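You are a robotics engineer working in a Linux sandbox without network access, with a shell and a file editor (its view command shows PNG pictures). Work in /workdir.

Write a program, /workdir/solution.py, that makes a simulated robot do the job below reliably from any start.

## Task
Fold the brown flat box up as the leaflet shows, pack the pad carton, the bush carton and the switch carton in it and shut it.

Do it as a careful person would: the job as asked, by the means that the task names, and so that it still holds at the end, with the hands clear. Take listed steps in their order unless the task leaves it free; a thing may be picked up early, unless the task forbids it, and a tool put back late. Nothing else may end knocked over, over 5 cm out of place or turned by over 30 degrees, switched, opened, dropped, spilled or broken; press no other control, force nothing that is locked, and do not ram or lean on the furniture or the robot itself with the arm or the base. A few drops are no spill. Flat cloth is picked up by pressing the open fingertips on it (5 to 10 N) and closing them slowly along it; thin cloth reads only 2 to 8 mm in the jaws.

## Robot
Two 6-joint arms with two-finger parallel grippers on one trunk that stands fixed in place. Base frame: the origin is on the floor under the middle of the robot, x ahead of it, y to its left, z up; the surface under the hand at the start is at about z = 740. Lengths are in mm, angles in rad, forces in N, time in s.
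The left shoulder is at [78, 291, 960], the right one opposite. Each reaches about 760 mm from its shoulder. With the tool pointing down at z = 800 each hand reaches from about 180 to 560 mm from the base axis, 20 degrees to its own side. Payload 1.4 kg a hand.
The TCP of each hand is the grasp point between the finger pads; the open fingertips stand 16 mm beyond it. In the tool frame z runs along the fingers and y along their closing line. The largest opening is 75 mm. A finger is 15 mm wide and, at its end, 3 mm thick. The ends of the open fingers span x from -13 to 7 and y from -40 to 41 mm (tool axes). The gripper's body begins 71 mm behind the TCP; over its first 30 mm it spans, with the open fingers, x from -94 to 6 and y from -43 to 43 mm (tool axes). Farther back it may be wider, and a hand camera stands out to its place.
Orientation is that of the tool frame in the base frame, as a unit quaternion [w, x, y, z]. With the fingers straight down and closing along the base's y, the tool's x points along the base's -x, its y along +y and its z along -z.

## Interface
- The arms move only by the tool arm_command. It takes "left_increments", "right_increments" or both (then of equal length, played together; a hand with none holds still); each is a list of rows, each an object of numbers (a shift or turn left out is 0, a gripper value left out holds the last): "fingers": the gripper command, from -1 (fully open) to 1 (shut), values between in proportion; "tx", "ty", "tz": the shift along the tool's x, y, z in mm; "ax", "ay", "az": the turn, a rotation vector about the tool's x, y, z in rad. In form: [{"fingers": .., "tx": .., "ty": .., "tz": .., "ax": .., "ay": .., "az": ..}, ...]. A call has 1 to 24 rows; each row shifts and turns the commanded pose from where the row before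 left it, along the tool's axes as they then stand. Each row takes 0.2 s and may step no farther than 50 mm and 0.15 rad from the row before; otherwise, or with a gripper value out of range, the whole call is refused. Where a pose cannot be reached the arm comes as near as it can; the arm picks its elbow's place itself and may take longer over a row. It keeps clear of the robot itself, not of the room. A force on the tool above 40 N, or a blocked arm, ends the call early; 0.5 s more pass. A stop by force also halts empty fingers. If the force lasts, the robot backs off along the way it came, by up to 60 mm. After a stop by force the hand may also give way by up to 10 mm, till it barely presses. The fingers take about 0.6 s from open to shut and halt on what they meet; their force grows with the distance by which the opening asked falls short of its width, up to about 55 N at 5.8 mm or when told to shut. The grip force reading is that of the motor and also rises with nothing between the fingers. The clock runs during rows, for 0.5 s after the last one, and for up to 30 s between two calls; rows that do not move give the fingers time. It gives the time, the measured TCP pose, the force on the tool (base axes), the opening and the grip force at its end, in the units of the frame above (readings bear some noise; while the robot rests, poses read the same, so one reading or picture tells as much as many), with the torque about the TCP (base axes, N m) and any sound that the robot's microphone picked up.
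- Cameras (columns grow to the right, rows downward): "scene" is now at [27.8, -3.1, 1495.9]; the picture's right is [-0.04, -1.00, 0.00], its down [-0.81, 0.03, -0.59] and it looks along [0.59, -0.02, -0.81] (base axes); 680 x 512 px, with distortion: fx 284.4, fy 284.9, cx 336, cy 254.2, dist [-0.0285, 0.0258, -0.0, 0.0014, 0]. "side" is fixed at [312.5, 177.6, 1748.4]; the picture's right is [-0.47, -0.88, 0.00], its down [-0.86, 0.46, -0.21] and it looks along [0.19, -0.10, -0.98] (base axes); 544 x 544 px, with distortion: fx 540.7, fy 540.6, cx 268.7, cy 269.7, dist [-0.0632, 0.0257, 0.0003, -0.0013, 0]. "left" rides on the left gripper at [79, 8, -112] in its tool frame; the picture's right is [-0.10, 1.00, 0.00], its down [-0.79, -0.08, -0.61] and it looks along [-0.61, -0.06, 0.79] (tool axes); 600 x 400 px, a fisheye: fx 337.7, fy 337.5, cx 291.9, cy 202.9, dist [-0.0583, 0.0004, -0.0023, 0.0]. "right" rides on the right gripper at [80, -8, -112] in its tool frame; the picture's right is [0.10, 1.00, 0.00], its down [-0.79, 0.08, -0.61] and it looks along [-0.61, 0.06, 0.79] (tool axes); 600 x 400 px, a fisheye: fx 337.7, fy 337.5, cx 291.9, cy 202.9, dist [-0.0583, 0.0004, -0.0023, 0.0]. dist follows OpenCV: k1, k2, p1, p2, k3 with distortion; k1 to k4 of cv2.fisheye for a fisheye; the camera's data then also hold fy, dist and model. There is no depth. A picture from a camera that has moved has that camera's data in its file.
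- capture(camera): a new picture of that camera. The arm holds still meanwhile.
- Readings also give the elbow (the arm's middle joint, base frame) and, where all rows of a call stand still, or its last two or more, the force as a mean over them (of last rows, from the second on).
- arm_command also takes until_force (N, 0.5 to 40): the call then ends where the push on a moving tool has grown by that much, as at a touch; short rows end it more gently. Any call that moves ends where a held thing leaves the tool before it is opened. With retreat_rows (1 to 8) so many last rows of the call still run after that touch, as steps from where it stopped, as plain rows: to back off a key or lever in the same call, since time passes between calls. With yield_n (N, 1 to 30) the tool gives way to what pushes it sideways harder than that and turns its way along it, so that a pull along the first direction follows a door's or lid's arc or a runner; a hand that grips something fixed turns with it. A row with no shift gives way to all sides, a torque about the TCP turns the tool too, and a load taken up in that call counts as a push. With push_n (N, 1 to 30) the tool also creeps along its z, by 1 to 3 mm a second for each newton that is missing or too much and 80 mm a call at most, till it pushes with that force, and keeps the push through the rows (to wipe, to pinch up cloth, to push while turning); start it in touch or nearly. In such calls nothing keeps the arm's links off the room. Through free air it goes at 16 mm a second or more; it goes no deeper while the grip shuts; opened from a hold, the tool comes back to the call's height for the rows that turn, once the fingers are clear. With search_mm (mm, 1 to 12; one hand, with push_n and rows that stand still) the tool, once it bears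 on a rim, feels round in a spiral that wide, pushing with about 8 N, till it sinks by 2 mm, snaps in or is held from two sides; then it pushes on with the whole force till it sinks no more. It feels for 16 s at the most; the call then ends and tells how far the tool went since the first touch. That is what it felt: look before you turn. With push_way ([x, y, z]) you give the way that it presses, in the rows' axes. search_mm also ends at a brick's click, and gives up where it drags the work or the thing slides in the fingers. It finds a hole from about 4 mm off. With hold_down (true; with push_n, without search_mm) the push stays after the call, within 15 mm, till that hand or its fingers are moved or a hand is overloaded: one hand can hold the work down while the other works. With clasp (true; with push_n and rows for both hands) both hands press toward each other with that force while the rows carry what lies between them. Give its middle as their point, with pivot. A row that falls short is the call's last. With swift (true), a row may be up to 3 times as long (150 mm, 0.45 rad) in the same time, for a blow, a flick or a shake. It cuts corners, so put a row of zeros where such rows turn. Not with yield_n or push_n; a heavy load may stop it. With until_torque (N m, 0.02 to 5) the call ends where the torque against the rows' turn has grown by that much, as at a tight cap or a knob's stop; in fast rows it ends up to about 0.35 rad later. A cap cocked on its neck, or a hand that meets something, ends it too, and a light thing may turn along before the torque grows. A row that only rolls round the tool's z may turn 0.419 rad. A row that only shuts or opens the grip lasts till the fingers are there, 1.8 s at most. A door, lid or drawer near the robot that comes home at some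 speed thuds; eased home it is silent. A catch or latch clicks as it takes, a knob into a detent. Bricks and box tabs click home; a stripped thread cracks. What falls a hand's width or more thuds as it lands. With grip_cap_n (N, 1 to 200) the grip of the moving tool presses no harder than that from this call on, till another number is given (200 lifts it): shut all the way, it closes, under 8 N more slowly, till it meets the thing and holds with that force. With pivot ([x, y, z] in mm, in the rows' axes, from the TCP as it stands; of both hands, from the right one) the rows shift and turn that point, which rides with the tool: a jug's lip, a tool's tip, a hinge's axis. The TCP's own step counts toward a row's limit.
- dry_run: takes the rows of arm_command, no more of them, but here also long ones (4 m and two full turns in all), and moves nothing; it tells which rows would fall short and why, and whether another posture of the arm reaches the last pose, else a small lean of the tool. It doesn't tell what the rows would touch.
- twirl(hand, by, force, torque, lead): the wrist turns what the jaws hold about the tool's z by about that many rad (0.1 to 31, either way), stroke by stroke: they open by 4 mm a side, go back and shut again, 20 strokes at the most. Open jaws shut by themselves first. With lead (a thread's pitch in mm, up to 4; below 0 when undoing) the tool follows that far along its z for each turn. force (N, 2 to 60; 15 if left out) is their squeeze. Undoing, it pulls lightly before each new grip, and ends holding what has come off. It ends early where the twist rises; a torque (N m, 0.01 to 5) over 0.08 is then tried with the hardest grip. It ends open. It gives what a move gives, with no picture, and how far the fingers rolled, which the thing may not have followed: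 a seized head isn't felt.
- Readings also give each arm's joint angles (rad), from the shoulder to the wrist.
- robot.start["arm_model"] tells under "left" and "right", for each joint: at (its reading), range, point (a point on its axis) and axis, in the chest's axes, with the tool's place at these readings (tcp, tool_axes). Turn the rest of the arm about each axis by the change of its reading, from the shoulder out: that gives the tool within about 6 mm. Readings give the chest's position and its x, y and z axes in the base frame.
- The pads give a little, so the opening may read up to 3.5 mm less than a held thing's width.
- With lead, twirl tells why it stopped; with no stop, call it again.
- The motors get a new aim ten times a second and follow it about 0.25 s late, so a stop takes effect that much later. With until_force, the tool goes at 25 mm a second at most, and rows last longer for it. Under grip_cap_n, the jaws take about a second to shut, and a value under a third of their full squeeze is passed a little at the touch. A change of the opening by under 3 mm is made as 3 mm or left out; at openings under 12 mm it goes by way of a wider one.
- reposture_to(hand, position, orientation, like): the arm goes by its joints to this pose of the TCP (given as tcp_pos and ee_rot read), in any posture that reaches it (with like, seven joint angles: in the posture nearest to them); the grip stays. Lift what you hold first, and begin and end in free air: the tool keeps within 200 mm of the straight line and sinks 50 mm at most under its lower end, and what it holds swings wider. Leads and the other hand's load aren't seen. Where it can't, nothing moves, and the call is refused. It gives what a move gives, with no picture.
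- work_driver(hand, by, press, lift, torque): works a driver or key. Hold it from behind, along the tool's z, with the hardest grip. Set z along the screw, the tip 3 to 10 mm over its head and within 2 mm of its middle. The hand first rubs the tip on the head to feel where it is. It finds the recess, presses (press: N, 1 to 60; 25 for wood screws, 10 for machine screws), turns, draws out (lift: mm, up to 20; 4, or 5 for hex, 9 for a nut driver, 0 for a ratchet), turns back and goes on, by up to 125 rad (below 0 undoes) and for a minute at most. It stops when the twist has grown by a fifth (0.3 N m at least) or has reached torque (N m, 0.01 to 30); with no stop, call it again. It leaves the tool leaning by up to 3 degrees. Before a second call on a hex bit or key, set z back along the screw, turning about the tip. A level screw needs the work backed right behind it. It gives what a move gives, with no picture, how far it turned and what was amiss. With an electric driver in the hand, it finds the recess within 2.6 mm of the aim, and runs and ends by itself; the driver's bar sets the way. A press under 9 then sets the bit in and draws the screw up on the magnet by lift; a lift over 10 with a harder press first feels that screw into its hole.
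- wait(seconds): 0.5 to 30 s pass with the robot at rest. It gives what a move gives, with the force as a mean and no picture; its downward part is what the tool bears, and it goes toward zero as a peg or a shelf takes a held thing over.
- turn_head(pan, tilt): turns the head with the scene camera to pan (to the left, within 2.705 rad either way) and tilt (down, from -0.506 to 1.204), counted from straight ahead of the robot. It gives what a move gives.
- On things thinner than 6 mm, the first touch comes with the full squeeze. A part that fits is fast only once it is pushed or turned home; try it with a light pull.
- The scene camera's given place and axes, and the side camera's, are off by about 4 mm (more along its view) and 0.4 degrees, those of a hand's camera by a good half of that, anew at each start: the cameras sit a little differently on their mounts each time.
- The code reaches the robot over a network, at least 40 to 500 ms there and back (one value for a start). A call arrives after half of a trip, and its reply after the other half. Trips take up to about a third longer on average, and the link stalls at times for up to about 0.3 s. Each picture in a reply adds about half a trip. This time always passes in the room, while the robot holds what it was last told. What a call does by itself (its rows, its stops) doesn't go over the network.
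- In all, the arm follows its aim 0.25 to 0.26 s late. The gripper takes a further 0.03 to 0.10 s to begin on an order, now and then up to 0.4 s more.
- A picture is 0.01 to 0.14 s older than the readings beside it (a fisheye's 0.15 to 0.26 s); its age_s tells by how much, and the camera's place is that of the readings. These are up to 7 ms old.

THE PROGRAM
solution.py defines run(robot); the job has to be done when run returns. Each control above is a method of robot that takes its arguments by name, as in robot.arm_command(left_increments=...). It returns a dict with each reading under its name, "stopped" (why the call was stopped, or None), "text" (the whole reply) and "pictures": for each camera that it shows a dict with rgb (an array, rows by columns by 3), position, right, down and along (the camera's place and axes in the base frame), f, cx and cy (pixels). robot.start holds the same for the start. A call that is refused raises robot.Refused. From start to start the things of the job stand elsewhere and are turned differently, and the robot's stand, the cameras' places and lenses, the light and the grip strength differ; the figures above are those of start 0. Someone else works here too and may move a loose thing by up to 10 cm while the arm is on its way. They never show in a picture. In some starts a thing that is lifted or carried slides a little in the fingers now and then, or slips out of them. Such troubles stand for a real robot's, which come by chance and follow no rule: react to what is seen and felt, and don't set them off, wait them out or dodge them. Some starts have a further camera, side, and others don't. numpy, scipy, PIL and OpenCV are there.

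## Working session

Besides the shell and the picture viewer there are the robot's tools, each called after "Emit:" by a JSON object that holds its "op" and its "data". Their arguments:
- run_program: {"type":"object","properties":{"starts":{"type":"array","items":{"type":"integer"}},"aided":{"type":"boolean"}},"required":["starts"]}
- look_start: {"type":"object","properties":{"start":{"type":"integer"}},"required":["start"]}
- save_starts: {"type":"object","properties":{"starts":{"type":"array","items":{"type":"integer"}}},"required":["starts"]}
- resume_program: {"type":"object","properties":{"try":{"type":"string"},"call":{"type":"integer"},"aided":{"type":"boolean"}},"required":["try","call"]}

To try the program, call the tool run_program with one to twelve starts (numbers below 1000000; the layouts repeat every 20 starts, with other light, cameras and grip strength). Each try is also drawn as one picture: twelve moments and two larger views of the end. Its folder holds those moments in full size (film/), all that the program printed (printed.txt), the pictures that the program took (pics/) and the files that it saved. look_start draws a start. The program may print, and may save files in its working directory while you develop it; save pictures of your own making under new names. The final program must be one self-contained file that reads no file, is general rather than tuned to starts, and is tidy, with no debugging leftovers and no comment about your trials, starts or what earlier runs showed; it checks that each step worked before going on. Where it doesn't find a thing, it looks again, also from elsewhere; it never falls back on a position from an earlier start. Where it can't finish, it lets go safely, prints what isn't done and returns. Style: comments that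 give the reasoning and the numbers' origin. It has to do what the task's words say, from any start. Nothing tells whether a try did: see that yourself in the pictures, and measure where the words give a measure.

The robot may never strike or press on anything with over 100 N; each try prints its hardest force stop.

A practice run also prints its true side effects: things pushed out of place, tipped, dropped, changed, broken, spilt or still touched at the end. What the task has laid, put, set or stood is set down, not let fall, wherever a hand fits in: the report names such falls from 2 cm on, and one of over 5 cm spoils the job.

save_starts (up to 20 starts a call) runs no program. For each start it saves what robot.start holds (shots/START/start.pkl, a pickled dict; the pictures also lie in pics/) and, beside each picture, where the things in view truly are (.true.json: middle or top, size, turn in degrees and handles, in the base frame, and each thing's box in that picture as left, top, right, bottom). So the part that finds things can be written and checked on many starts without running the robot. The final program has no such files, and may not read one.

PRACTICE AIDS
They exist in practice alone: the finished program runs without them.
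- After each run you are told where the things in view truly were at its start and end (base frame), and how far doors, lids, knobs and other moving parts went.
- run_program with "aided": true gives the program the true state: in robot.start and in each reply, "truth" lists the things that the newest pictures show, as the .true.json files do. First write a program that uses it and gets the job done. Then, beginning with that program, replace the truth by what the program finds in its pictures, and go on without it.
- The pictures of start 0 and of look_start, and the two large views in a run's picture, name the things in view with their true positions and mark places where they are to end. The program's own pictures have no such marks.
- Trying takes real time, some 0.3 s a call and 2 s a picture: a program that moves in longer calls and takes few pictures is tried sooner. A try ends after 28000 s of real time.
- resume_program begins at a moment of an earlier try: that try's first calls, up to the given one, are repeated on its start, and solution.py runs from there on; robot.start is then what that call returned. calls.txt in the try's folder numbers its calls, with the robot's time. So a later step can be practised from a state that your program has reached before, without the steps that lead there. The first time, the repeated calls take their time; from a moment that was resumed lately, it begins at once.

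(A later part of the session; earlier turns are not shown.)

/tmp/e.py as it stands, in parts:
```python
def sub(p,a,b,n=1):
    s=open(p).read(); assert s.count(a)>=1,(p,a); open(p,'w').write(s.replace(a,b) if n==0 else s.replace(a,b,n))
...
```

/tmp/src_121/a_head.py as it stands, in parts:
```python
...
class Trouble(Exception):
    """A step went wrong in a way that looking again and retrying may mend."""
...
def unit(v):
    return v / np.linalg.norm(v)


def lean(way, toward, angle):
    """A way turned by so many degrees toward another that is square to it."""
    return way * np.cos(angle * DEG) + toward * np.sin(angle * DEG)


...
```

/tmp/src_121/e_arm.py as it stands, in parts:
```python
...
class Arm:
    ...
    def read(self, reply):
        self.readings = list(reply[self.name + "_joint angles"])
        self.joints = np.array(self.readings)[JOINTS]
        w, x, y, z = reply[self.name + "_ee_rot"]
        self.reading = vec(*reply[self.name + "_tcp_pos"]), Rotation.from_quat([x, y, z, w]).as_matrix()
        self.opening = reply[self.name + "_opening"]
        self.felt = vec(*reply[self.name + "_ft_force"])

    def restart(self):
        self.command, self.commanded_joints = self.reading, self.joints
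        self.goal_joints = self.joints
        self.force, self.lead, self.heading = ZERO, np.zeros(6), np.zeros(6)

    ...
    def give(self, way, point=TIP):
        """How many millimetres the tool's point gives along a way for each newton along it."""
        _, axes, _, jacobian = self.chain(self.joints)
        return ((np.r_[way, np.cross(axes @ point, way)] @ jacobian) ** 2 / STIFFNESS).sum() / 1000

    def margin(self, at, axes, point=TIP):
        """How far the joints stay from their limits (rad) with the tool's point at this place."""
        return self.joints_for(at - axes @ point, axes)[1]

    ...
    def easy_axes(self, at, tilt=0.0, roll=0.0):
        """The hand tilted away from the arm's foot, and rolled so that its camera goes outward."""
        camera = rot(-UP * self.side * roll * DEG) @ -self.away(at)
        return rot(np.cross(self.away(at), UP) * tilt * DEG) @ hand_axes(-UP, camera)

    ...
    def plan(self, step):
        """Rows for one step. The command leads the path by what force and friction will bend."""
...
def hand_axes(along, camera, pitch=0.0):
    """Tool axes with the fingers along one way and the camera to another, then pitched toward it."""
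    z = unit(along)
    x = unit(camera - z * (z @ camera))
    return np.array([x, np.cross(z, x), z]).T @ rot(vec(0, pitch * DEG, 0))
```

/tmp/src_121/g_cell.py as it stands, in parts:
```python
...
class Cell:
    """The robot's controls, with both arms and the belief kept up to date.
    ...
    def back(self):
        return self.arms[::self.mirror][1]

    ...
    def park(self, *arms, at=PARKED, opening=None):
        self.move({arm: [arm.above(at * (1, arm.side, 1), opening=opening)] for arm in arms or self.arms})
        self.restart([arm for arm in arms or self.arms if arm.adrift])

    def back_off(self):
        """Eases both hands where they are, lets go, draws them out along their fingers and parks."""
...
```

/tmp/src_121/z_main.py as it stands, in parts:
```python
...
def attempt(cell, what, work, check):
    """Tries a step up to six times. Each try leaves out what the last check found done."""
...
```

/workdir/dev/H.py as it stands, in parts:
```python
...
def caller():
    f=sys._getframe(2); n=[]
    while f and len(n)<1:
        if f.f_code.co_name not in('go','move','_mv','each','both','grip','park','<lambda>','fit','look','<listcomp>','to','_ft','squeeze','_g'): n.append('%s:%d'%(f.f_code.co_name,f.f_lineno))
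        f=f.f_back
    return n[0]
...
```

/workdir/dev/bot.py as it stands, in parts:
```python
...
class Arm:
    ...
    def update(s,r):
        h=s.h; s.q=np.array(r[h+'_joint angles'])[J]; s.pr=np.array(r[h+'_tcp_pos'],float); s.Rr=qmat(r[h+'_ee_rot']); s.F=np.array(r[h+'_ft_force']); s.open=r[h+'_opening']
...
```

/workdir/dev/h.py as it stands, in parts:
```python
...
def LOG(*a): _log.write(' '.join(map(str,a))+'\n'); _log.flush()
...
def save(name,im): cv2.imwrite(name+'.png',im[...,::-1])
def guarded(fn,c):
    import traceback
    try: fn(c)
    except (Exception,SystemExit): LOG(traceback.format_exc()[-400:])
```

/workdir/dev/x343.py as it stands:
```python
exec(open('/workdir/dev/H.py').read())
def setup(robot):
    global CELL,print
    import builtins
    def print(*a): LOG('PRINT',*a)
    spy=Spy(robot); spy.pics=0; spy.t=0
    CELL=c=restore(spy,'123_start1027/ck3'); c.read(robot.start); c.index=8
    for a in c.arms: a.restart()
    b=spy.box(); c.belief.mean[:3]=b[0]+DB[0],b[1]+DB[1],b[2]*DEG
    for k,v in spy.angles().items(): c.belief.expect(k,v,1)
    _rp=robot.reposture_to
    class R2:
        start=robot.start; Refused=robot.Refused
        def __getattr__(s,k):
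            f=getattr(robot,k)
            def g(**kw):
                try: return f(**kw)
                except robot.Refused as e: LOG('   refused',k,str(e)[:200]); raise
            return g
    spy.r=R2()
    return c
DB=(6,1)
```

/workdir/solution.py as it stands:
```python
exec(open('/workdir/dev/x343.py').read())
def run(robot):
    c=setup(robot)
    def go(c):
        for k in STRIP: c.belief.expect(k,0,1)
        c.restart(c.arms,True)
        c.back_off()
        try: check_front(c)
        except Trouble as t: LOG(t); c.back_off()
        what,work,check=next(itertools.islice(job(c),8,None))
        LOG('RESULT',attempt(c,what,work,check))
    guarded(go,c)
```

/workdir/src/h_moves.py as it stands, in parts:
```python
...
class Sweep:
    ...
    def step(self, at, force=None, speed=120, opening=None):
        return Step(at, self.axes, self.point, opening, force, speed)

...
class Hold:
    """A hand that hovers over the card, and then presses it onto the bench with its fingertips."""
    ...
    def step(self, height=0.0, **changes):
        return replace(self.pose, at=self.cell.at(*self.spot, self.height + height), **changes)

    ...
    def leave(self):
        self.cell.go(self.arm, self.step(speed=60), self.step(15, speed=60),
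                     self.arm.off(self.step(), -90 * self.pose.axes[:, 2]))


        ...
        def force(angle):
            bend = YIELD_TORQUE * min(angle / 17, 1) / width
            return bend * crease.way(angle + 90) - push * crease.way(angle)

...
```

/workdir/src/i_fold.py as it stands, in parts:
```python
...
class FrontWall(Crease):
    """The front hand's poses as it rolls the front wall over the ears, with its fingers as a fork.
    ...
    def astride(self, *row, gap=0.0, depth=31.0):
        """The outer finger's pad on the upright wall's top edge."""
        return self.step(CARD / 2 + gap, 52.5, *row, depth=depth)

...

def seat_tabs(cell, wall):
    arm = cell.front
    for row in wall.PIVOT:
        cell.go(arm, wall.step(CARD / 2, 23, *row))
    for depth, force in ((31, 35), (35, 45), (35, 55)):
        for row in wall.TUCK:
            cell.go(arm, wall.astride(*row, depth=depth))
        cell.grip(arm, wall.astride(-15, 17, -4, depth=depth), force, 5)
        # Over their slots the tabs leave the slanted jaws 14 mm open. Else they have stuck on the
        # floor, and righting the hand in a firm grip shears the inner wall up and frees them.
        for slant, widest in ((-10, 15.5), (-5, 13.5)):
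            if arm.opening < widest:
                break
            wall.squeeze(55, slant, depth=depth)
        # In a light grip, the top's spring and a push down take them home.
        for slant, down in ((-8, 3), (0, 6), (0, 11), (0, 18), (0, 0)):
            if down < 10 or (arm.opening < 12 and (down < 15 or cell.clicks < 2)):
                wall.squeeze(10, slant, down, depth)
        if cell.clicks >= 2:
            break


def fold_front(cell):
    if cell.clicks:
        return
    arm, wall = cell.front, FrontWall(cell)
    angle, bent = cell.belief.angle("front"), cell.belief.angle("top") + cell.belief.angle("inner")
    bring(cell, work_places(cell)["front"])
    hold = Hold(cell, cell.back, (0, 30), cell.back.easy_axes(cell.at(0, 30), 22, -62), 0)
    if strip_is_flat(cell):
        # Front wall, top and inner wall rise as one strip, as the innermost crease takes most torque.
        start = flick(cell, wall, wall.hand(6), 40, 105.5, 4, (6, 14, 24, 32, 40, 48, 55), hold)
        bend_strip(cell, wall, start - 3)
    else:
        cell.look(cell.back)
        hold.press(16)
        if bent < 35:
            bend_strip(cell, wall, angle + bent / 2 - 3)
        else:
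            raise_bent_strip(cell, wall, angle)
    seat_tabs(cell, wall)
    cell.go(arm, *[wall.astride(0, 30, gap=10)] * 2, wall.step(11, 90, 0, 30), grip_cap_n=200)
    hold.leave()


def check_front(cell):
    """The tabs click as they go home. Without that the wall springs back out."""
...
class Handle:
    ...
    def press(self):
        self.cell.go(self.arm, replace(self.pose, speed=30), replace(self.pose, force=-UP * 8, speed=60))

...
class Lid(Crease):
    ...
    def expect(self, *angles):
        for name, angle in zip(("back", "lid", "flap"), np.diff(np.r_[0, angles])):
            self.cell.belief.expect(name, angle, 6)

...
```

```bash
cd /workdir && cat > dev/xp.py <<'E'
SRC='/workdir/src'
exec(open('/workdir/dev/h.py').read())
def run(robot):
    global TABLE
    c=Cell(robot); c.read(robot.turn_head(pan=0,tilt=0.95)); c.restart(c.arms); c.park()
    TABLE=780.0
    c.belief.mean[:3]=368,0,np.pi
    def go(c):
        wall=FrontWall(c); arm=c.front
        def leaning(back,near,cam):
            z=-unit(UP+c.way(0,1)*np.tan(back*DEG)+c.way(c.mirror,0)*np.tan(near*DEG))
            return hand_axes(z,lean(c.way(c.mirror,0),c.way(0,-1),cam))
        old=c.back.easy_axes(c.at(0,30),22,-62)
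        LOG('old z',old[:,2]@rot(UP*np.pi),'x',old[:,0]@rot(UP*np.pi))
        for name,spot,axes in [('old',(0,30),old),('old45',(0,45),old),('b20n10c20',(0,45),leaning(20,10,20)),('b20n10c0',(0,45),leaning(20,10,0)),('b20n10c40',(0,45),leaning(20,10,40)),('b24n5c20',(0,45),leaning(24,5,20)),('b20n0c20',(0,45),leaning(20,0,20))]:
            c.go(arm,arm.off(wall.astride(10,30),UP*40))
            h=Hold(c,c.back,spot,axes,0); c.go(c.back,h.step())
            c.go(arm,wall.astride(0,30))
            keep=dict(vars(arm)); o=[]
            for shift in range(-20,90,4):
                vars(arm).update(keep)
                rows=arm.plan(wall.astride(-15,32,gap=-shift))
                r=robot.dry_run(left_increments=rows)
                if 'meet' in r['text']: o=(shift,r['text'][:160]); break
            vars(arm).update(keep)
            LOG(name,'margin %.2f'%c.back.margin(h.step().at,axes),'give %.1f'%c.back.give(UP),o)
            if name in('old','b20n10c20'):
                c.go(arm,wall.astride(-15,32,gap=max(0,8-(o[0] if o else 99)))); save(name,robot.capture(camera='scene')['pictures']['scene']['rgb'])
    guarded(go,c)
E
echo "exec(open('/workdir/dev/xp.py').read())" > solution.py
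```

```text
(no output)
```

Emit:
{"op": "run_program", "data": {"starts": [13]}}

```text
start 13: the program ran to its end; ended at 50 s after 97 calls; force stops 0; side effects: none; picture: runs/126_start13/film.png
truly, at the start (base frame, mm): brown flat box middle [374.0, 34.0, 741.0], turned 172.0 degrees; pad carton middle [377.0, 341.0, 748.0], turned -11.0 degrees; brown flat box inside top [374.0, 32.0, 743.0], turned 172.0 degrees; bush carton middle [601.0, -307.0, 750.0], turned 54.0 degrees; switch carton middle [410.0, -372.0, 751.0], turned -56.0 degrees; brown flat box lid flap middle [335.0, -240.0, 741.0], turned to 0.0 degrees (shut 90.0, open 0.0); brown flat box lid middle [348.0, -153.0, 741.0], turned to -0.0 degrees (shut 90.0, open 0.0); brown flat box right side middle [248.0, 52.0, 741.0], turned to 0.0 degrees (shut 90.0, open 0.0); brown flat box right lid wing middle [232.0, -140.0, 741.0], turned to 0.0 degrees (shut 90.0, open 0.0); brown flat box right front ear middle [262.0, 148.0, 741.0], turned to -0.0 degrees (shut 90.0, open 0.0); brown flat box left lid wing middle [462.0, -173.0, 741.0], turned to 0.0 degrees (shut 90.0, open 0.0); brown flat box right back ear middle [235.0, -44.0, 741.0], turned to 0.0 degrees (shut 90.0, open 0.0); brown flat box back wall middle [360.0, -62.0, 741.0], turned to -0.0 degrees (shut 90.0, open 0.0); brown flat box front wall middle [388.0, 130.0, 741.0], turned to -0.0 degrees (shut 90.0, open 0.0); brown flat box wall top middle [392.0, 159.0, 741.0], turned to -0.0 degrees (shut 90.0, open 0.0); brown flat box inner wall middle [396.0, 187.0, 741.0], turned to -0.0 degrees (shut 90.0, open 0.0)
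truly, at the end (base frame, mm): brown flat box middle [374.0, 34.0, 741.0], turned 172.0 degrees; pad carton middle [377.0, 341.0, 748.0], turned -11.0 degrees; brown flat box inside top [374.0, 32.0, 743.0], turned 172.0 degrees; bush carton middle [601.0, -307.0, 750.0], turned 54.0 degrees; switch carton middle [410.0, -372.0, 751.0], turned -56.0 degrees; brown flat box back wall middle [360.0, -62.0, 741.0], turned to -0.0 degrees (shut 90.0, open 0.0); brown flat box front wall middle [388.0, 130.0, 741.0], turned to -0.0 degrees (shut 90.0, open 0.0); brown flat box lid middle [348.0, -153.0, 741.0], turned to -0.0 degrees (shut 90.0, open 0.0); brown flat box wall top middle [392.0, 159.0, 741.0], turned to -0.0 degrees (shut 90.0, open 0.0); brown flat box right back ear middle [235.0, -44.0, 741.0], turned to 0.0 degrees (shut 90.0, open 0.0); brown flat box left back ear middle [486.0, -80.0, 741.0], turned to 0.0 degrees (shut 90.0, open 0.0); brown flat box right side middle [248.0, 52.0, 741.0], turned to 0.0 degrees (shut 90.0, open 0.0); brown flat box inner wall middle [396.0, 187.0, 741.0], turned to -0.0 degrees (shut 90.0, open 0.0); brown flat box right front ear middle [262.0, 148.0, 741.0], turned to -0.0 degrees (shut 90.0, open 0.0); brown flat box left side middle [500.0, 16.0, 741.0], turned to 0.0 degrees (shut 90.0, open 0.0); brown flat box right lid wing middle [232.0, -140.0, 741.0], turned to 0.0 degrees (shut 90.0, open 0.0)
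truly, parts that move: brown flat box lid flap turns from 90 (shut) to 0 (open) degrees: 0 at the start, 0 to 0 on the way, 0 at the end; brown flat box lid turns from 90 (shut) to 0 (open) degrees: -0 at the start, -0 to -0 on the way, -0 at the end; brown flat box right side turns from 90 (shut) to 0 (open) degrees: 0 at the start, 0 to 0 on the way, 0 at the end; brown flat box right lid wing turns from 90 (shut) to 0 (open) degrees: 0 at the start, 0 to 0 on the way, 0 at the end; brown flat box right front ear turns from 90 (shut) to 0 (open) degrees: -0 at the start, -0 to -0 on the way, -0 at the end; brown flat box left lid wing turns from 90 (shut) to 0 (open) degrees: 0 at the start, 0 to 0 on the way, 0 at the end; brown flat box right back ear turns from 90 (shut) to 0 (open) degrees: 0 at the start, 0 to 0 on the way, 0 at the end; brown flat box back wall turns from 90 (shut) to 0 (open) degrees: -0 at the start, -0 to -0 on the way, -0 at the end
```

```bash
cd /workdir && cat runs/126*/log.txt | cut -c1-260; ls runs/126*; python3 -c "
import cv2,numpy as np
a=[cv2.resize(cv2.imread('runs/126_start13/%s.png'%n)[120:420,180:500],None,fx=2,fy=2) for n in('old','b20n10c20')]
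cv2.imwrite('/tmp/v.png',np.hstack(a))"
```

```text
old z [-0.3 -0.2 -0.9] x [ 0.9 -0.4 -0.2]
old margin 1.02 give 3.6 (0, 'left hand would fall short: row 3 (row 3: the arm would meet the other arm; short by 1.0 mm and 0.052 rad; no clear posture reaches the last pose from here; it ')
old45 margin 0.98 give 3.5 (20, 'left hand would fall short: row 3 (row 3: the arm would meet the other arm; short by 4.0 mm and 0.07 rad; no clear posture reaches the last pose from here; it d')
b20n10c20 margin 1.05 give 3.4 (12, 'left hand would fall short: row 3 (row 3: the arm would meet the other arm; short by 2.0 mm and 0.052 rad; no clear posture reaches the last pose from here; it ')
b20n10c0 margin 1.10 give 3.3 (-4, 'left hand would fall short: row 3 (row 3: the arm would meet the other arm; short by 2.0 mm and 0.07 rad; no clear posture reaches the last pose from here; it d')
b20n10c40 margin 0.85 give 3.6 (28, 'left hand would fall short: row 3 (row 3: the arm would meet the other arm; short by 3.0 mm and 0.035 rad; no clear posture reaches the last pose from here; it ')
b24n5c20 margin 1.11 give 3.4 (20, 'left hand would fall short: row 3 (row 3: the arm would meet the other arm; short by 4.0 mm and 0.052 rad; no clear posture reaches the last pose from here; it ')
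b20n0c20 margin 1.01 give 3.2 (0, 'left hand would fall short: row 3 (row 3: the arm would meet the other arm; short by 1.0 mm and 0.07 rad; no clear posture reaches the last pose from here; it d')
b20n10c20.png
calls.txt
film
film.png
log.txt
old.png
pics
printed.txt
solution.py
```

View /tmp/v.png

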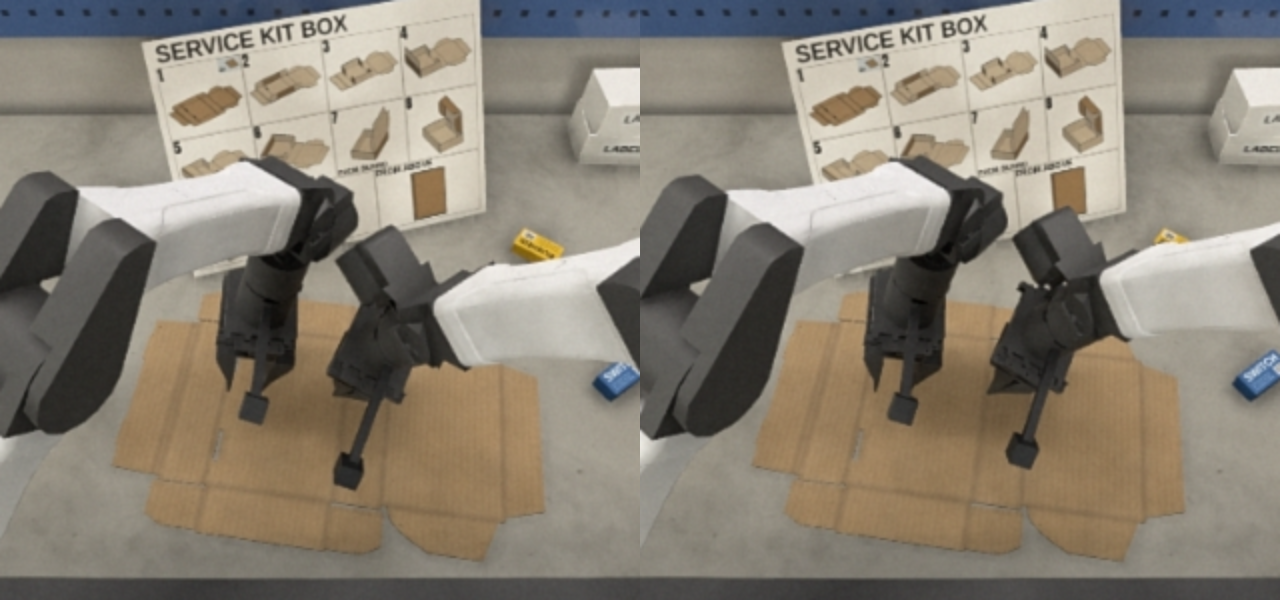

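```bash
cd /workdir && python3 - <<'E'
s=open('dev/xp.py').read()
i=s.index("        for name,spot,axes in ["); j=s.index("\n",i)
s=s[:i]+"        for name,spot,axes in [((sp,t,r),sp,c.back.easy_axes(c.at(*sp),t,r)) for sp,t,r in [((0,30),28,-62),((0,38),28,-62),((12,38),28,-62),((0,38),28,-40),((0,38),32,-62),((0,38),25,-62),((12,38),25,-62),((-12,38),28,-62)]]:"+s[j:]
s=s.replace("(shift,r['text'][:160])","(shift,)")
open('dev/xp.py','w').write(s)
E
```

```text
(no output)
```

Emit:
{"op": "run_program", "data": {"starts": [13], "aided": true}}

```text
start 13: the program ran to its end; ended at 53 s after 143 calls; force stops 0; side effects: none; picture: runs/127_start13/film.png
truly, at the start (base frame, mm): brown flat box middle [374.0, 34.0, 741.0], turned 172.0 degrees; pad carton middle [377.0, 341.0, 748.0], turned -11.0 degrees; brown flat box inside top [374.0, 32.0, 743.0], turned 172.0 degrees; bush carton middle [601.0, -307.0, 750.0], turned 54.0 degrees; switch carton middle [410.0, -372.0, 751.0], turned -56.0 degrees; brown flat box lid flap middle [335.0, -240.0, 741.0], turned to 0.0 degrees (shut 90.0, open 0.0); brown flat box lid middle [348.0, -153.0, 741.0], turned to -0.0 degrees (shut 90.0, open 0.0); brown flat box right side middle [248.0, 52.0, 741.0], turned to 0.0 degrees (shut 90.0, open 0.0); brown flat box right lid wing middle [232.0, -140.0, 741.0], turned to 0.0 degrees (shut 90.0, open 0.0); brown flat box right front ear middle [262.0, 148.0, 741.0], turned to -0.0 degrees (shut 90.0, open 0.0); brown flat box left lid wing middle [462.0, -173.0, 741.0], turned to 0.0 degrees (shut 90.0, open 0.0); brown flat box right back ear middle [235.0, -44.0, 741.0], turned to 0.0 degrees (shut 90.0, open 0.0); brown flat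 box back wall middle [360.0, -62.0, 741.0], turned to -0.0 degrees (shut 90.0, open 0.0); brown flat box front wall middle [388.0, 130.0, 741.0], turned to -0.0 degrees (shut 90.0, open 0.0); brown flat box wall top middle [392.0, 159.0, 741.0], turned to -0.0 degrees (shut 90.0, open 0.0); brown flat box inner wall middle [396.0, 187.0, 741.0], turned to -0.0 degrees (shut 90.0, open 0.0)
truly, at the end (base frame, mm): brown flat box middle [374.0, 34.0, 741.0], turned 172.0 degrees; pad carton middle [377.0, 341.0, 748.0], turned -11.0 degrees; brown flat box inside top [374.0, 32.0, 743.0], turned 172.0 degrees; bush carton middle [601.0, -307.0, 750.0], turned 54.0 degrees; switch carton middle [410.0, -372.0, 751.0], turned -56.0 degrees; brown flat box back wall middle [360.0, -62.0, 741.0], turned to -0.0 degrees (shut 90.0, open 0.0); brown flat box front wall middle [388.0, 130.0, 741.0], turned to -0.0 degrees (shut 90.0, open 0.0); brown flat box wall top middle [392.0, 159.0, 741.0], turned to -0.0 degrees (shut 90.0, open 0.0); brown flat box lid middle [348.0, -153.0, 741.0], turned to -0.0 degrees (shut 90.0, open 0.0); brown flat box left back ear middle [486.0, -80.0, 741.0], turned to 0.0 degrees (shut 90.0, open 0.0); brown flat box right side middle [248.0, 52.0, 741.0], turned to 0.0 degrees (shut 90.0, open 0.0); brown flat box inner wall middle [396.0, 187.0, 741.0], turned to -0.0 degrees (shut 90.0, open 0.0); brown flat box left side middle [500.0, 16.0, 741.0], turned to 0.0 degrees (shut 90.0, open 0.0); brown flat box right back ear middle [235.0, -44.0, 741.0], turned to 0.0 degrees (shut 90.0, open 0.0); brown flat box right front ear middle [262.0, 148.0, 741.0], turned to -0.0 degrees (shut 90.0, open 0.0); brown flat box left lid wing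 middle [462.0, -173.0, 741.0], turned to 0.0 degrees (shut 90.0, open 0.0)
truly, parts that move: brown flat box lid flap turns from 90 (shut) to 0 (open) degrees: 0 at the start, 0 to 0 on the way, 0 at the end; brown flat box lid turns from 90 (shut) to 0 (open) degrees: -0 at the start, -0 to -0 on the way, -0 at the end; brown flat box right side turns from 90 (shut) to 0 (open) degrees: 0 at the start, 0 to 0 on the way, 0 at the end; brown flat box right lid wing turns from 90 (shut) to 0 (open) degrees: 0 at the start, 0 to 0 on the way, 0 at the end; brown flat box right front ear turns from 90 (shut) to 0 (open) degrees: -0 at the start, -0 to -0 on the way, -0 at the end; brown flat box left lid wing turns from 90 (shut) to 0 (open) degrees: 0 at the start, 0 to 0 on the way, 0 at the end; brown flat box right back ear turns from 90 (shut) to 0 (open) degrees: 0 at the start, 0 to 0 on the way, 0 at the end; brown flat box back wall turns from 90 (shut) to 0 (open) degrees: -0 at the start, -0 to -0 on the way, -0 at the end
```

```bash
cd /workdir && cat runs/127*/log.txt | cut -c1-200
```

```text
old z [-0.3 -0.2 -0.9] x [ 0.9 -0.4 -0.2]
((0, 30), 28, -62) margin 0.89 give 4.1 (28,)
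((0, 38), 28, -62) margin 0.87 give 4.1 (32,)
((12, 38), 28, -62) margin 0.83 give 4.0 (36,)
((0, 38), 28, -40) margin 0.92 give 3.9 (16,)
((0, 38), 32, -62) margin 0.79 give 4.4 (48,)
((0, 38), 25, -62) margin 0.93 give 3.8 (20,)
((12, 38), 25, -62) margin 0.89 give 3.7 (32,)
((-12, 38), 28, -62) margin 0.91 give 4.2 (24,)
```

```bash
cd /workdir && python3 - <<'E'
exec(open('/tmp/e.py').read())
p='src/i_fold.py'
sub(p,"""    hold = Hold(cell, cell.back, (0, 30), cell.back.easy_axes(cell.at(0, 30), 22, -62), 0)
""","""    # Tilted so far, the holding hand's wrist stays 30 mm from the other's when that leans inward.
    spot = (10 * cell.mirror, 34)
    hold = Hold(cell, cell.back, spot, cell.back.easy_axes(cell.at(*spot), 26, -62), 0)
""")
sub(p,"""    seat_tabs(cell, wall)
    cell.go(arm, *[wall.astride(0, 30, gap=10)] * 2, wall.step(11, 90, 0, 30), grip_cap_n=200)
    hold.leave()
""","""    try:
        seat_tabs(cell, wall)
    finally:
        # A strip that isn't home springs against both fingers, which would lift a box not held down.
        if not cell.back.force.any():
            hold.press(16)
        cell.go(arm, *[wall.astride(0, 30, gap=10)] * 2, wall.step(11, 90, 0, 30), grip_cap_n=200)
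        hold.leave()
""")
E
cat > solution.py <<'E'
exec(open('/workdir/dev/x343.py').read())
def run(robot):
    c=setup(robot); c.belief.expect(('ear',-1,-1),90,2)
    n=[0]; go0=Cell.go
    def g(c,arm,*st,**k):
        go0(c,arm,*st,**k)
        if sys._getframe(1).f_code.co_name=='seat_tabs':
            n[0]+=1
            if n[0]==7:
                LOG('fake stop'); c.restart(c.arms,True); raise Trouble('fake')
    Cell.go=g
    def go(c):
        for k in STRIP: c.belief.expect(k,0,1)
        c.restart(c.arms,True)
        c.back_off()
        try: check_front(c)
        except Trouble as t: LOG(t); c.back_off()
        what,work,check=next(itertools.islice(job(c),8,None))
        LOG('RESULT',attempt(c,what,work,check))
    guarded(go,c)
E
sed -i "s/'squeeze','_g')/'squeeze','_g','g')/" dev/H.py
```

```text
(no output)
```

Emit:
{"op": "resume_program", "data": {"try": "121_start1027", "call": 343, "aided": true}}

```text
start 1027: the program ran to its end; ended at 1331 s after 308 calls; force stops 1, the hardest at 40 N; side effects: none; picture: runs/128_start1027/film.png
truly, at the start (base frame, mm): brown flat box middle [361.0, 99.0, 741.0], turned 149.0 degrees; pad carton middle [445.0, 377.0, 748.0], turned -62.0 degrees; brown flat box inside top [360.0, 98.0, 743.0], turned 149.0 degrees; bush carton middle [536.0, -180.0, 750.0], turned 156.0 degrees; switch carton middle [427.0, -210.0, 751.0], turned -123.0 degrees; brown flat box lid middle [262.0, -62.0, 741.0], turned to -0.0 degrees (shut 90.0, open 0.0); brown flat box right front ear middle [303.0, 249.0, 741.0], turned to -0.0 degrees (shut 90.0, open 0.0); brown flat box front wall middle [411.0, 182.0, 741.0], turned to -0.0 degrees (shut 90.0, open 0.0); brown flat box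 lid flap middle [217.0, -137.0, 741.0], turned to 0.0 degrees (shut 90.0, open 0.0); brown flat box wall top middle [426.0, 207.0, 741.0], turned to -0.0 degrees (shut 90.0, open 0.0); brown flat box back wall middle [310.0, 16.0, 741.0], turned to -0.0 degrees (shut 90.0, open 0.0); brown flat box right side middle [252.0, 165.0, 741.0], turned to 0.0 degrees (shut 90.0, open 0.0); brown flat box right lid wing middle [161.0, -5.0, 741.0], turned to 0.0 degrees (shut 90.0, open 0.0); brown flat box inner wall middle [441.0, 231.0, 741.0], turned to -0.0 degrees (shut 90.0, open 0.0); brown flat box left lid wing middle [360.0, -126.0, 741.0], turned to 0.0 degrees (shut 90.0, open 0.0); brown flat box right back ear middle [202.0, 83.0, 741.0], turned to 0.0 degrees (shut 90.0, open 0.0)
truly, at the end (base frame, mm): brown flat box middle [367.0, 2.0, 741.0], turned -180.0 degrees; pad carton middle [445.0, 377.0, 748.0], turned -62.0 degrees; brown flat box inside top [367.0, 0.0, 743.0], turned -180.0 degrees; bush carton middle [491.0, -376.0, 750.0], turned 159.0 degrees; switch carton middle [392.0, -391.0, 751.0], turned -123.0 degrees; brown flat box lid flap middle [369.0, -274.0, 753.0], turned to 0.9 degrees (shut 90.0, open 0.0); brown flat box right lid wing middle [252.0, -191.0, 749.0], turned to 0.3 degrees (shut 90.0, open 0.0); brown flat box lid middle [368.0, -187.0, 749.0], turned to -2.8 degrees (shut 90.0, open 0.0); brown flat box wall top middle [366.0, 105.0, 785.0], turned to 45.0 degrees (shut 90.0, open 0.0); brown flat box left lid wing middle [485.0, -189.0, 749.0], turned to 0.1 degrees (shut 90.0, open 0.0); brown flat box inner wall middle [366.0, 80.0, 794.0], turned to 70.7 degrees (shut 90.0, open 0.0); brown flat box front wall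 middle [366.0, 90.0, 761.0], turned to 51.0 degrees (shut 90.0, open 0.0); brown flat box right front ear middle [293.0, 70.0, 768.0], turned to 88.9 degrees (shut 90.0, open 0.0); brown flat box back wall middle [368.0, -95.0, 744.0], turned to 5.2 degrees (shut 90.0, open 0.0); brown flat box right back ear middle [294.0, -68.0, 768.0], turned to 86.9 degrees (shut 90.0, open 0.0); brown flat box left front ear middle [439.0, 71.0, 768.0], turned to 88.9 degrees (shut 90.0, open 0.0)
truly, parts that move: brown flat box lid turns from 90 (shut) to 0 (open) degrees: -0 at the start, -3.6 to -0 on the way, -2.8 at the end; brown flat box right front ear turns from 90 (shut) to 0 (open) degrees: -0 at the start, -0 to 92.8 on the way, 88.9 at the end; brown flat box front wall turns from 90 (shut) to 0 (open) degrees: -0 at the start, -0 to 90.6 on the way, 51 at the end; brown flat box lid flap turns from 90 (shut) to 0 (open) degrees: 0 at the start, 0 to 0.9 on the way, 0.9 at the end; brown flat box wall top turns from 90 (shut) to 0 (open) degrees: -0 at the start, -0 to 81.1 on the way, 45 at the end; brown flat box back wall turns from 90 (shut) to 0 (open) degrees: -0 at the start, -0 to 10.7 on the way, 5.2 at the end; brown flat box right side turns from 90 (shut) to 0 (open) degrees: 0 at the start, 0 to 91.4 on the way, 88.4 at the end; brown flat box right lid wing turns from 90 (shut) to 0 (open) degrees: 0 at the start, 0 to 0.4 on the way, 0.3 at the end
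```

```bash
cd /workdir && sed -n '20,200p' runs/128*/log.txt | grep -v "^sights\|   fit" | cut -c1-190 | head -90
```

```text
__init__:91 b e[-2,1,0] o0 L6 F[3,1,1] #78 
press:97 b e[-7,0,5] o0 L91 F[3,4,25] #81 box [363, 3, 741] 179.0 t0 
raise_bent_strip:176 f e[3,-5,-9] o50 L12 F[1,-2,0] #83 box [364, 3, 741] 179.0 t0 front=74
seat_tabs:184 f e[3,-3,-9] o45 L4 F[0,-1,1] #84 front=80 top=56 inner=71 s+=91 e+-=93
seat_tabs:184 f e[3,-2,-10] o40 L5 F[-1,-1,-1] #85 front=84 inner=80 e+-=91
seat_tabs:184 b e[-7,0,4] o0 L91 F[3,6,25] #89 top=63 inner=74 e+-=89
seat_tabs:184 f e[3,-2,-9] o39 L15 F[2,-2,-1] #90 
seat_tabs:184 f e[3,-2,-9] o39 L15 F[2,-2,-1] #90 
seat_tabs:184 f e[3,-1,-9] o34 L24 F[1,-5,0] #91 front=87 top=73 inner=72 s+=89
seat_tabs:184 b e[-9,-2,4] o0 L93 F[3,4,24] #95 box [363, 6, 741] 180.0 t0 top=78 inner=75
seat_tabs:184 f e[4,-3,-9] o29 L40 F[4,-10,1] #96 front=90
seat_tabs:184 f e[4,-3,-9] o29 L40 F[4,-10,1] #96 
seat_tabs:187 f e[3,-2,-7] o29 L32 F[2,-7,-1] #97 top=81 inner=78
seat_tabs:187 f e[3,-3,-6] o31 L27 F[1,-7,-1] #98 box [364, 6, 741] 180.0 t0 inner=83
fake stop
   ! 101 right hand out of reach, approached as far as the arm can: row 1 (row 1: the arm would meet the other arm; short by 5.0 mm and 0.017 rad)
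press:97 b e[-5,-2,1] o0 L0 F[1,1,2] #103 
PRINT roll the front wall over: out of reach
back_off:129 f e[-3,-2,2] o49 L3 F[0,0,-1] #104 box [374, 31, 741] -177.0 t0 front=45 top=34 inner=54 back=11
back_off:129 b e[-2,1,-2] o20 L5 F[1,1,-1] #105 
back_off:131 f e[1,1,-1] o49 L2 F[0,0,0] b e[0,-2,-3] o20 L4 F[1,0,-1] #106 
   scan {'front': (48, 45.3), 'top': (48, 33.6), 'inner': (48, 54.3)}
PRINT roll the front wall over: the tabs have not clicked home
back_off:129 f e[0,0,-1] o75 L5 F[1,0,-3] #117 
back_off:129 b e[-1,-1,-4] o75 L5 F[0,1,-1] #118 
back_off:131 f e[-2,-2,-2] o75 L5 F[0,0,1] b e[4,-2,-5] o75 L3 F[-1,0,0] #119 
drag:267 f e[1,0,2] o0 L5 F[1,-1,1] b e[-1,-1,-3] o0 L4 F[1,0,0] #120 
drag:271 f e[1,2,0] o0 L32 F[-1,0,11] b e[0,0,4] o0 L23 F[0,0,14] #123 back=2 lid=-3
drag:279 f e[0,-4,0] o0 L33 F[-2,-3,10] b e[-21,-9,4] o0 L45 F[-4,-5,12] #124 box [365, 9, 741] -178.0 t0 
drag:287 f e[0,-4,0] o0 L35 F[-1,-4,11] b e[-19,-8,4] o0 L62 F[-6,-4,11] #125 box [365, 8, 741] -178.0 t0 
drag:287 f e[3,6,0] o0 L31 F[0,-3,10] b e[1,3,3] o0 L61 F[-5,-4,10] #126 box [362, -2, 741] 180.0 t0 
drag:287 f e[4,6,0] o0 L29 F[0,-2,11] b e[1,3,3] o0 L59 F[-5,-4,13] #127 box [362, -3, 741] 180.0 t0 
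drag:287 f e[4,7,0] o0 L29 F[-1,2,12] b e[1,3,3] o0 L58 F[-6,-4,12] #128 
drag:289 f e[0,-4,-3] o0 L9 F[-1,0,-2] b e[4,-1,-4] o0 L7 F[0,0,-1] #129 
   ! 134 right hand out of reach, approached as far as the arm can: row 7 (row 7: the arm would meet the other arm; short by 4.0 mm and 0.017 rad)
   refused reposture_to it found no way there; nothing moved
__init__:91 b e[10,119,84] o0 L0 F[0,0,0] #136 back=6
PRINT roll the front wall over: out of reach
back_off:129 f e[-2,-3,-7] o20 L9 F[0,0,-1] #137 
back_off:129 b e[-1,-1,-1] o20 L3 F[0,1,-2] #138 
back_off:131 f e[3,-1,0] o20 L2 F[2,1,-1] b e[1,-1,-4] o20 L3 F[0,0,-1] #139 
   scan {'front': (42, 45.6), 'top': (48, 33.9), 'inner': (48, 54.0)}
PRINT roll the front wall over: the tabs have not clicked home
back_off:129 f e[1,2,-1] o75 L5 F[0,-1,-1] #151 
back_off:129 b e[-3,0,-2] o75 L3 F[0,1,0] #152 
back_off:131 f e[0,2,0] o75 L5 F[0,0,1] b e[2,-1,-4] o75 L2 F[2,-1,-2] #153 
__init__:91 b e[-1,1,-2] o0 L6 F[2,3,1] #154 
press:97 b e[-5,1,1] o0 L87 F[5,5,26] #158 box [362, -2, 741] 180.0 t0 
raise_bent_strip:176 f e[3,-4,-9] o50 L11 F[0,-3,0] #160 box [363, -1, 741] 180.0 t0 front=86 top=46
seat_tabs:184 f e[4,-4,-11] o45 L3 F[0,0,1] #161 front=81 top=56 inner=70
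seat_tabs:184 b e[-8,-1,3] o0 L90 F[2,6,25] #165 front=83 top=55 inner=79
seat_tabs:184 f e[5,-5,-10] o40 L9 F[0,-3,-1] #166 
seat_tabs:184 f e[5,-5,-10] o40 L9 F[0,-3,-1] #166 
seat_tabs:184 f e[5,-4,-10] o39 L14 F[2,-5,1] #167 box [363, -1, 741] -180.0 t0 front=85 top=60 inner=77
seat_tabs:184 f e[5,-4,-10] o34 L27 F[3,-6,0] #168 front=88 top=65 inner=80
seat_tabs:184 b e[-9,-2,4] o0 L92 F[3,4,27] #172 box [363, 1, 741] -180.0 t0 top=71 inner=84
seat_tabs:184 f e[7,-6,-10] o28 L43 F[0,-8,1] #173 front=90
seat_tabs:184 f e[7,-6,-10] o28 L43 F[0,-8,1] #173 
seat_tabs:187 f e[6,-5,-8] o28 L36 F[1,-8,-1] #174 top=76 inner=86 e+-=92 e--=92
seat_tabs:187 f e[5,-4,-6] o30 L30 F[3,-7,-3] #175 inner=90
seat_tabs:187 b e[-11,-3,4] o0 L94 F[1,2,22] #179 box [364, 2, 741] 180.0 t0 top=72 inner=98 e+-=90 e--=90
seat_tabs:187 f e[4,-4,-5] o25 L36 F[0,-5,-2] #180 
seat_tabs:187 f e[4,-4,-5] o25 L36 F[0,-5,-2] #180 
seat_tabs:187 b e[-13,-3,3] o0 L94 F[1,2,22] #184 top=69 inner=108
seat_tabs:187 f e[4,-4,-4] o20 L37 F[2,-9,-1] #185 
seat_tabs:187 f e[4,-4,-4] o20 L37 F[2,-9,-1] #185 
seat_tabs:188 f e[3,-3,-3] o16 L28 F[-1,-5,2] #186 box [364, 2, 742] 180.0 t1 inner=112
seat_tabs:194 f e[2,-1,6] o9 L25 F[-3,-6,4] #187 box [365, 1, 747] 180.0 t5 top=66 inner=114 back=8
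seat_tabs:198 f e[2,-4,-3] o12 L26 F[-2,-5,0] #188 box [365, 1, 742] 180.0 t0 top=70 inner=110
seat_tabs:198 f e[2,-4,-5] o9 L20 F[-2,-1,4] #189 box [365, 1, 741] 180.0 t0 
seat_tabs:198 f e[3,-4,-5] o9 L24 F[1,-4,10] #190 
seat_tabs:198 f e[2,-3,-10] o10 L35 F[-1,-3,14] #191 top=74 inner=106
seat_tabs:198 f e[2,-4,-12] o9 L31 F[1,-3,-6] #192 box [365, 1, 742] 180.0 t0 
seat_tabs:187 f e[0,-2,-1] o31 L31 F[4,-10,1] #193 box [365, 1, 741] 179.0 t0 
seat_tabs:187 f e[0,-2,-1] o30 L26 F[1,-6,1] #194 
seat_tabs:187 f e[-1,-2,-1] o25 L24 F[-1,-2,0] #195 
seat_tabs:187 f e[-1,-2,-1] o22 L24 F[-3,-1,0] #196 
seat_tabs:188 f e[-1,-2,0] o16 L23 F[-2,-5,2] #197 box [366, 1, 742] 179.0 t0 top=70 inner=110
seat_tabs:194 f e[-2,-1,6] o10 L23 F[0,-7,5] #198 box [366, 0, 745] 179.0 t3 top=59 inner=120
seat_tabs:198 f e[-2,-3,0] o12 L23 F[-1,-5,3] #199 box [366, 0, 741] 179.0 t0 top=64 inner=116
seat_tabs:198 f e[-2,-3,-3] o9 L19 F[-2,-2,5] #200 top=70 inner=110
seat_tabs:198 f e[-1,-3,-3] o9 L27 F[0,-3,10] #201 
seat_tabs:198 f e[-2,-2,-15] o9 L31 F[-1,-1,13] #202 top=76 inner=104
seat_tabs:198 f e[-2,-4,-15] o9 L32 F[1,-5,-6] #203 
seat_tabs:187 f e[0,-2,-6] o31 L31 F[2,-9,0] #204 top=74
seat_tabs:187 f e[0,-3,-4] o30 L26 F[2,-6,-2] #205 
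seat_tabs:187 f e[-1,-1,-3] o28 L23 F[-2,-1,0] #206 
seat_tabs:187 f e[0,-2,-4] o21 L24 F[-1,-1,-1] #207 
seat_tabs:188 f e[-1,2,13] o10 L22 F[3,-8,8] #208 box [366, 0, 750] 179.0 t7 top=60 inner=120
seat_tabs:198 f e[-1,-2,-3] o12 L23 F[-2,-2,3] #209 box [367, 0, 741] 179.0 t0 top=68 inner=112
```

```bash
cd /workdir && grep -n "PRINT\|   ! \|RESULT\|scan\|refused" runs/128*/log.txt | cut -c1-190 | tail -32; grep -n "seat_tabs" runs/128*/log.txt | tail -22 | cut -c1-150
```

```text
1:   refused reposture_to it found no way there; nothing moved
2:   refused reposture_to it found no way there; nothing moved
12:   scan {'front': (54, 51.8), 'top': (54, 57.9), 'inner': (54, 54.1)}
36:   ! 101 right hand out of reach, approached as far as the arm can: row 1 (row 1: the arm would meet the other arm; short by 5.0 mm and 0.017 rad)
38:PRINT roll the front wall over: out of reach
49:   scan {'front': (48, 45.3), 'top': (48, 33.6), 'inner': (48, 54.3)}
53:PRINT roll the front wall over: the tabs have not clicked home
68:   ! 134 right hand out of reach, approached as far as the arm can: row 7 (row 7: the arm would meet the other arm; short by 4.0 mm and 0.017 rad)
69:   refused reposture_to it found no way there; nothing moved
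71:PRINT roll the front wall over: out of reach
81:   scan {'front': (42, 45.6), 'top': (48, 33.9), 'inner': (48, 54.0)}
85:PRINT roll the front wall over: the tabs have not clicked home
149:   scan {'front': (78, 89.7), 'top': (90, 73.5), 'inner': (90, 105.4)}
153:PRINT roll the front wall over: the tabs have not clicked home
179:   ! 252 stopped in row 2 (right hand): the force on the tool passed its limit at 40 N (the readings are from after the stop); the commanded pose is now the measured one
184:PRINT roll the front wall over: stopped in row 2 (right hand): the force on the tool passed its limit at 40 N (the readings are from after the stop); the commanded pose is now the measur
194:   scan {'front': (84, 89.7), 'top': (90, 73.7), 'inner': (90, 105.2)}
198:PRINT roll the front wall over: the tabs have not clicked home
253:   scan {'front': (42, 52.2), 'top': (60, 45.2), 'inner': (60, 71.0)}
257:PRINT roll the front wall over: the tabs have not clicked home
272:   ! 346 right hand out of reach, approached as far as the arm can: row 7 (row 7: the arm would meet the other arm; short by 8.0 mm and 0.035 rad)
273:   refused reposture_to it found no way there; nothing moved
275:PRINT roll the front wall over: out of reach
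285:   scan {'front': (48, 51.0), 'top': (60, 45.0), 'inner': (60, 70.7)}
289:PRINT roll the front wall over: the tabs have not clicked home
293:RESULT False
222:seat_tabs:198 f e[2,-2,-18] o10 L29 F[-1,-2,12] #295 box [374, 3, 741] 179.0 t0 top=74 inner=106
223:seat_tabs:198 f e[2,-4,-18] o9 L34 F[1,-5,-5] #296 box [374, 3, 742] 179.0 t1 
224:seat_tabs:187 f e[1,-1,-5] o31 L30 F[2,-8,-1] #297 box [374, 3, 741] 179.0 t0 
225:seat_tabs:187 f e[1,-2,-4] o30 L25 F[1,-6,1] #298 
226:seat_tabs:187 f e[0,-2,-4] o25 L24 F[-3,-2,-1] #299 box [374, 2, 741] 179.0 t0 
227:seat_tabs:187 f e[0,-1,-4] o22 L24 F[-3,-2,0] #300 
228:seat_tabs:188 f e[-1,1,7] o12 L20 F[2,-7,6] #301 box [375, 2, 747] 179.0 t5 top=61 inner=119 s-=89
229:seat_tabs:198 f e[-1,-2,-4] o12 L22 F[-3,-3,3] #302 box [375, 2, 741] 179.0 t0 top=66 inner=114
230:seat_tabs:198 f e[-1,-3,-8] o9 L18 F[-1,-2,4] #303 top=70 inner=110
231:seat_tabs:198 f e[-1,-2,-8] o9 L23 F[-1,-2,9] #304 
232:seat_tabs:198 f e[-1,-2,-14] o9 L33 F[0,-3,14] #305 top=73 inner=107
233:seat_tabs:198 f e[0,-3,-14] o9 L30 F[1,-5,-4] #306 box [375, 2, 742] 179.0 t1 
234:seat_tabs:187 f e[1,-1,-8] o31 L31 F[1,-8,-1] #307 box [375, 2, 741] 179.0 t0 
235:seat_tabs:187 f e[1,-2,-4] o30 L25 F[3,-6,0] #308 
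236:seat_tabs:187 f e[0,-2,-3] o25 L24 F[-2,-3,0] #309 
237:seat_tabs:187 f e[0,-1,-4] o22 L23 F[-1,-1,0] #310 
238:seat_tabs:188 f e[0,4,14] o10 L21 F[3,-8,8] #311 box [376, 2, 750] 179.0 t7 top=67 inner=113
239:seat_tabs:198 f e[0,-2,-3] o12 L22 F[-3,-3,3] #312 box [376, 2, 741] 179.0 t0 top=70 inner=110
240:seat_tabs:198 f e[-1,-2,-6] o9 L18 F[-2,-2,4] #313 
241:seat_tabs:198 f e[0,-2,-7] o9 L24 F[-3,-2,9] #314 
242:seat_tabs:198 f e[0,-2,-14] o9 L33 F[0,-3,14] #315 top=73 inner=107
243:seat_tabs:198 f e[0,-3,-14] o9 L30 F[1,-4,-4] #316 box [376, 2, 742] 179.0 t0 
```

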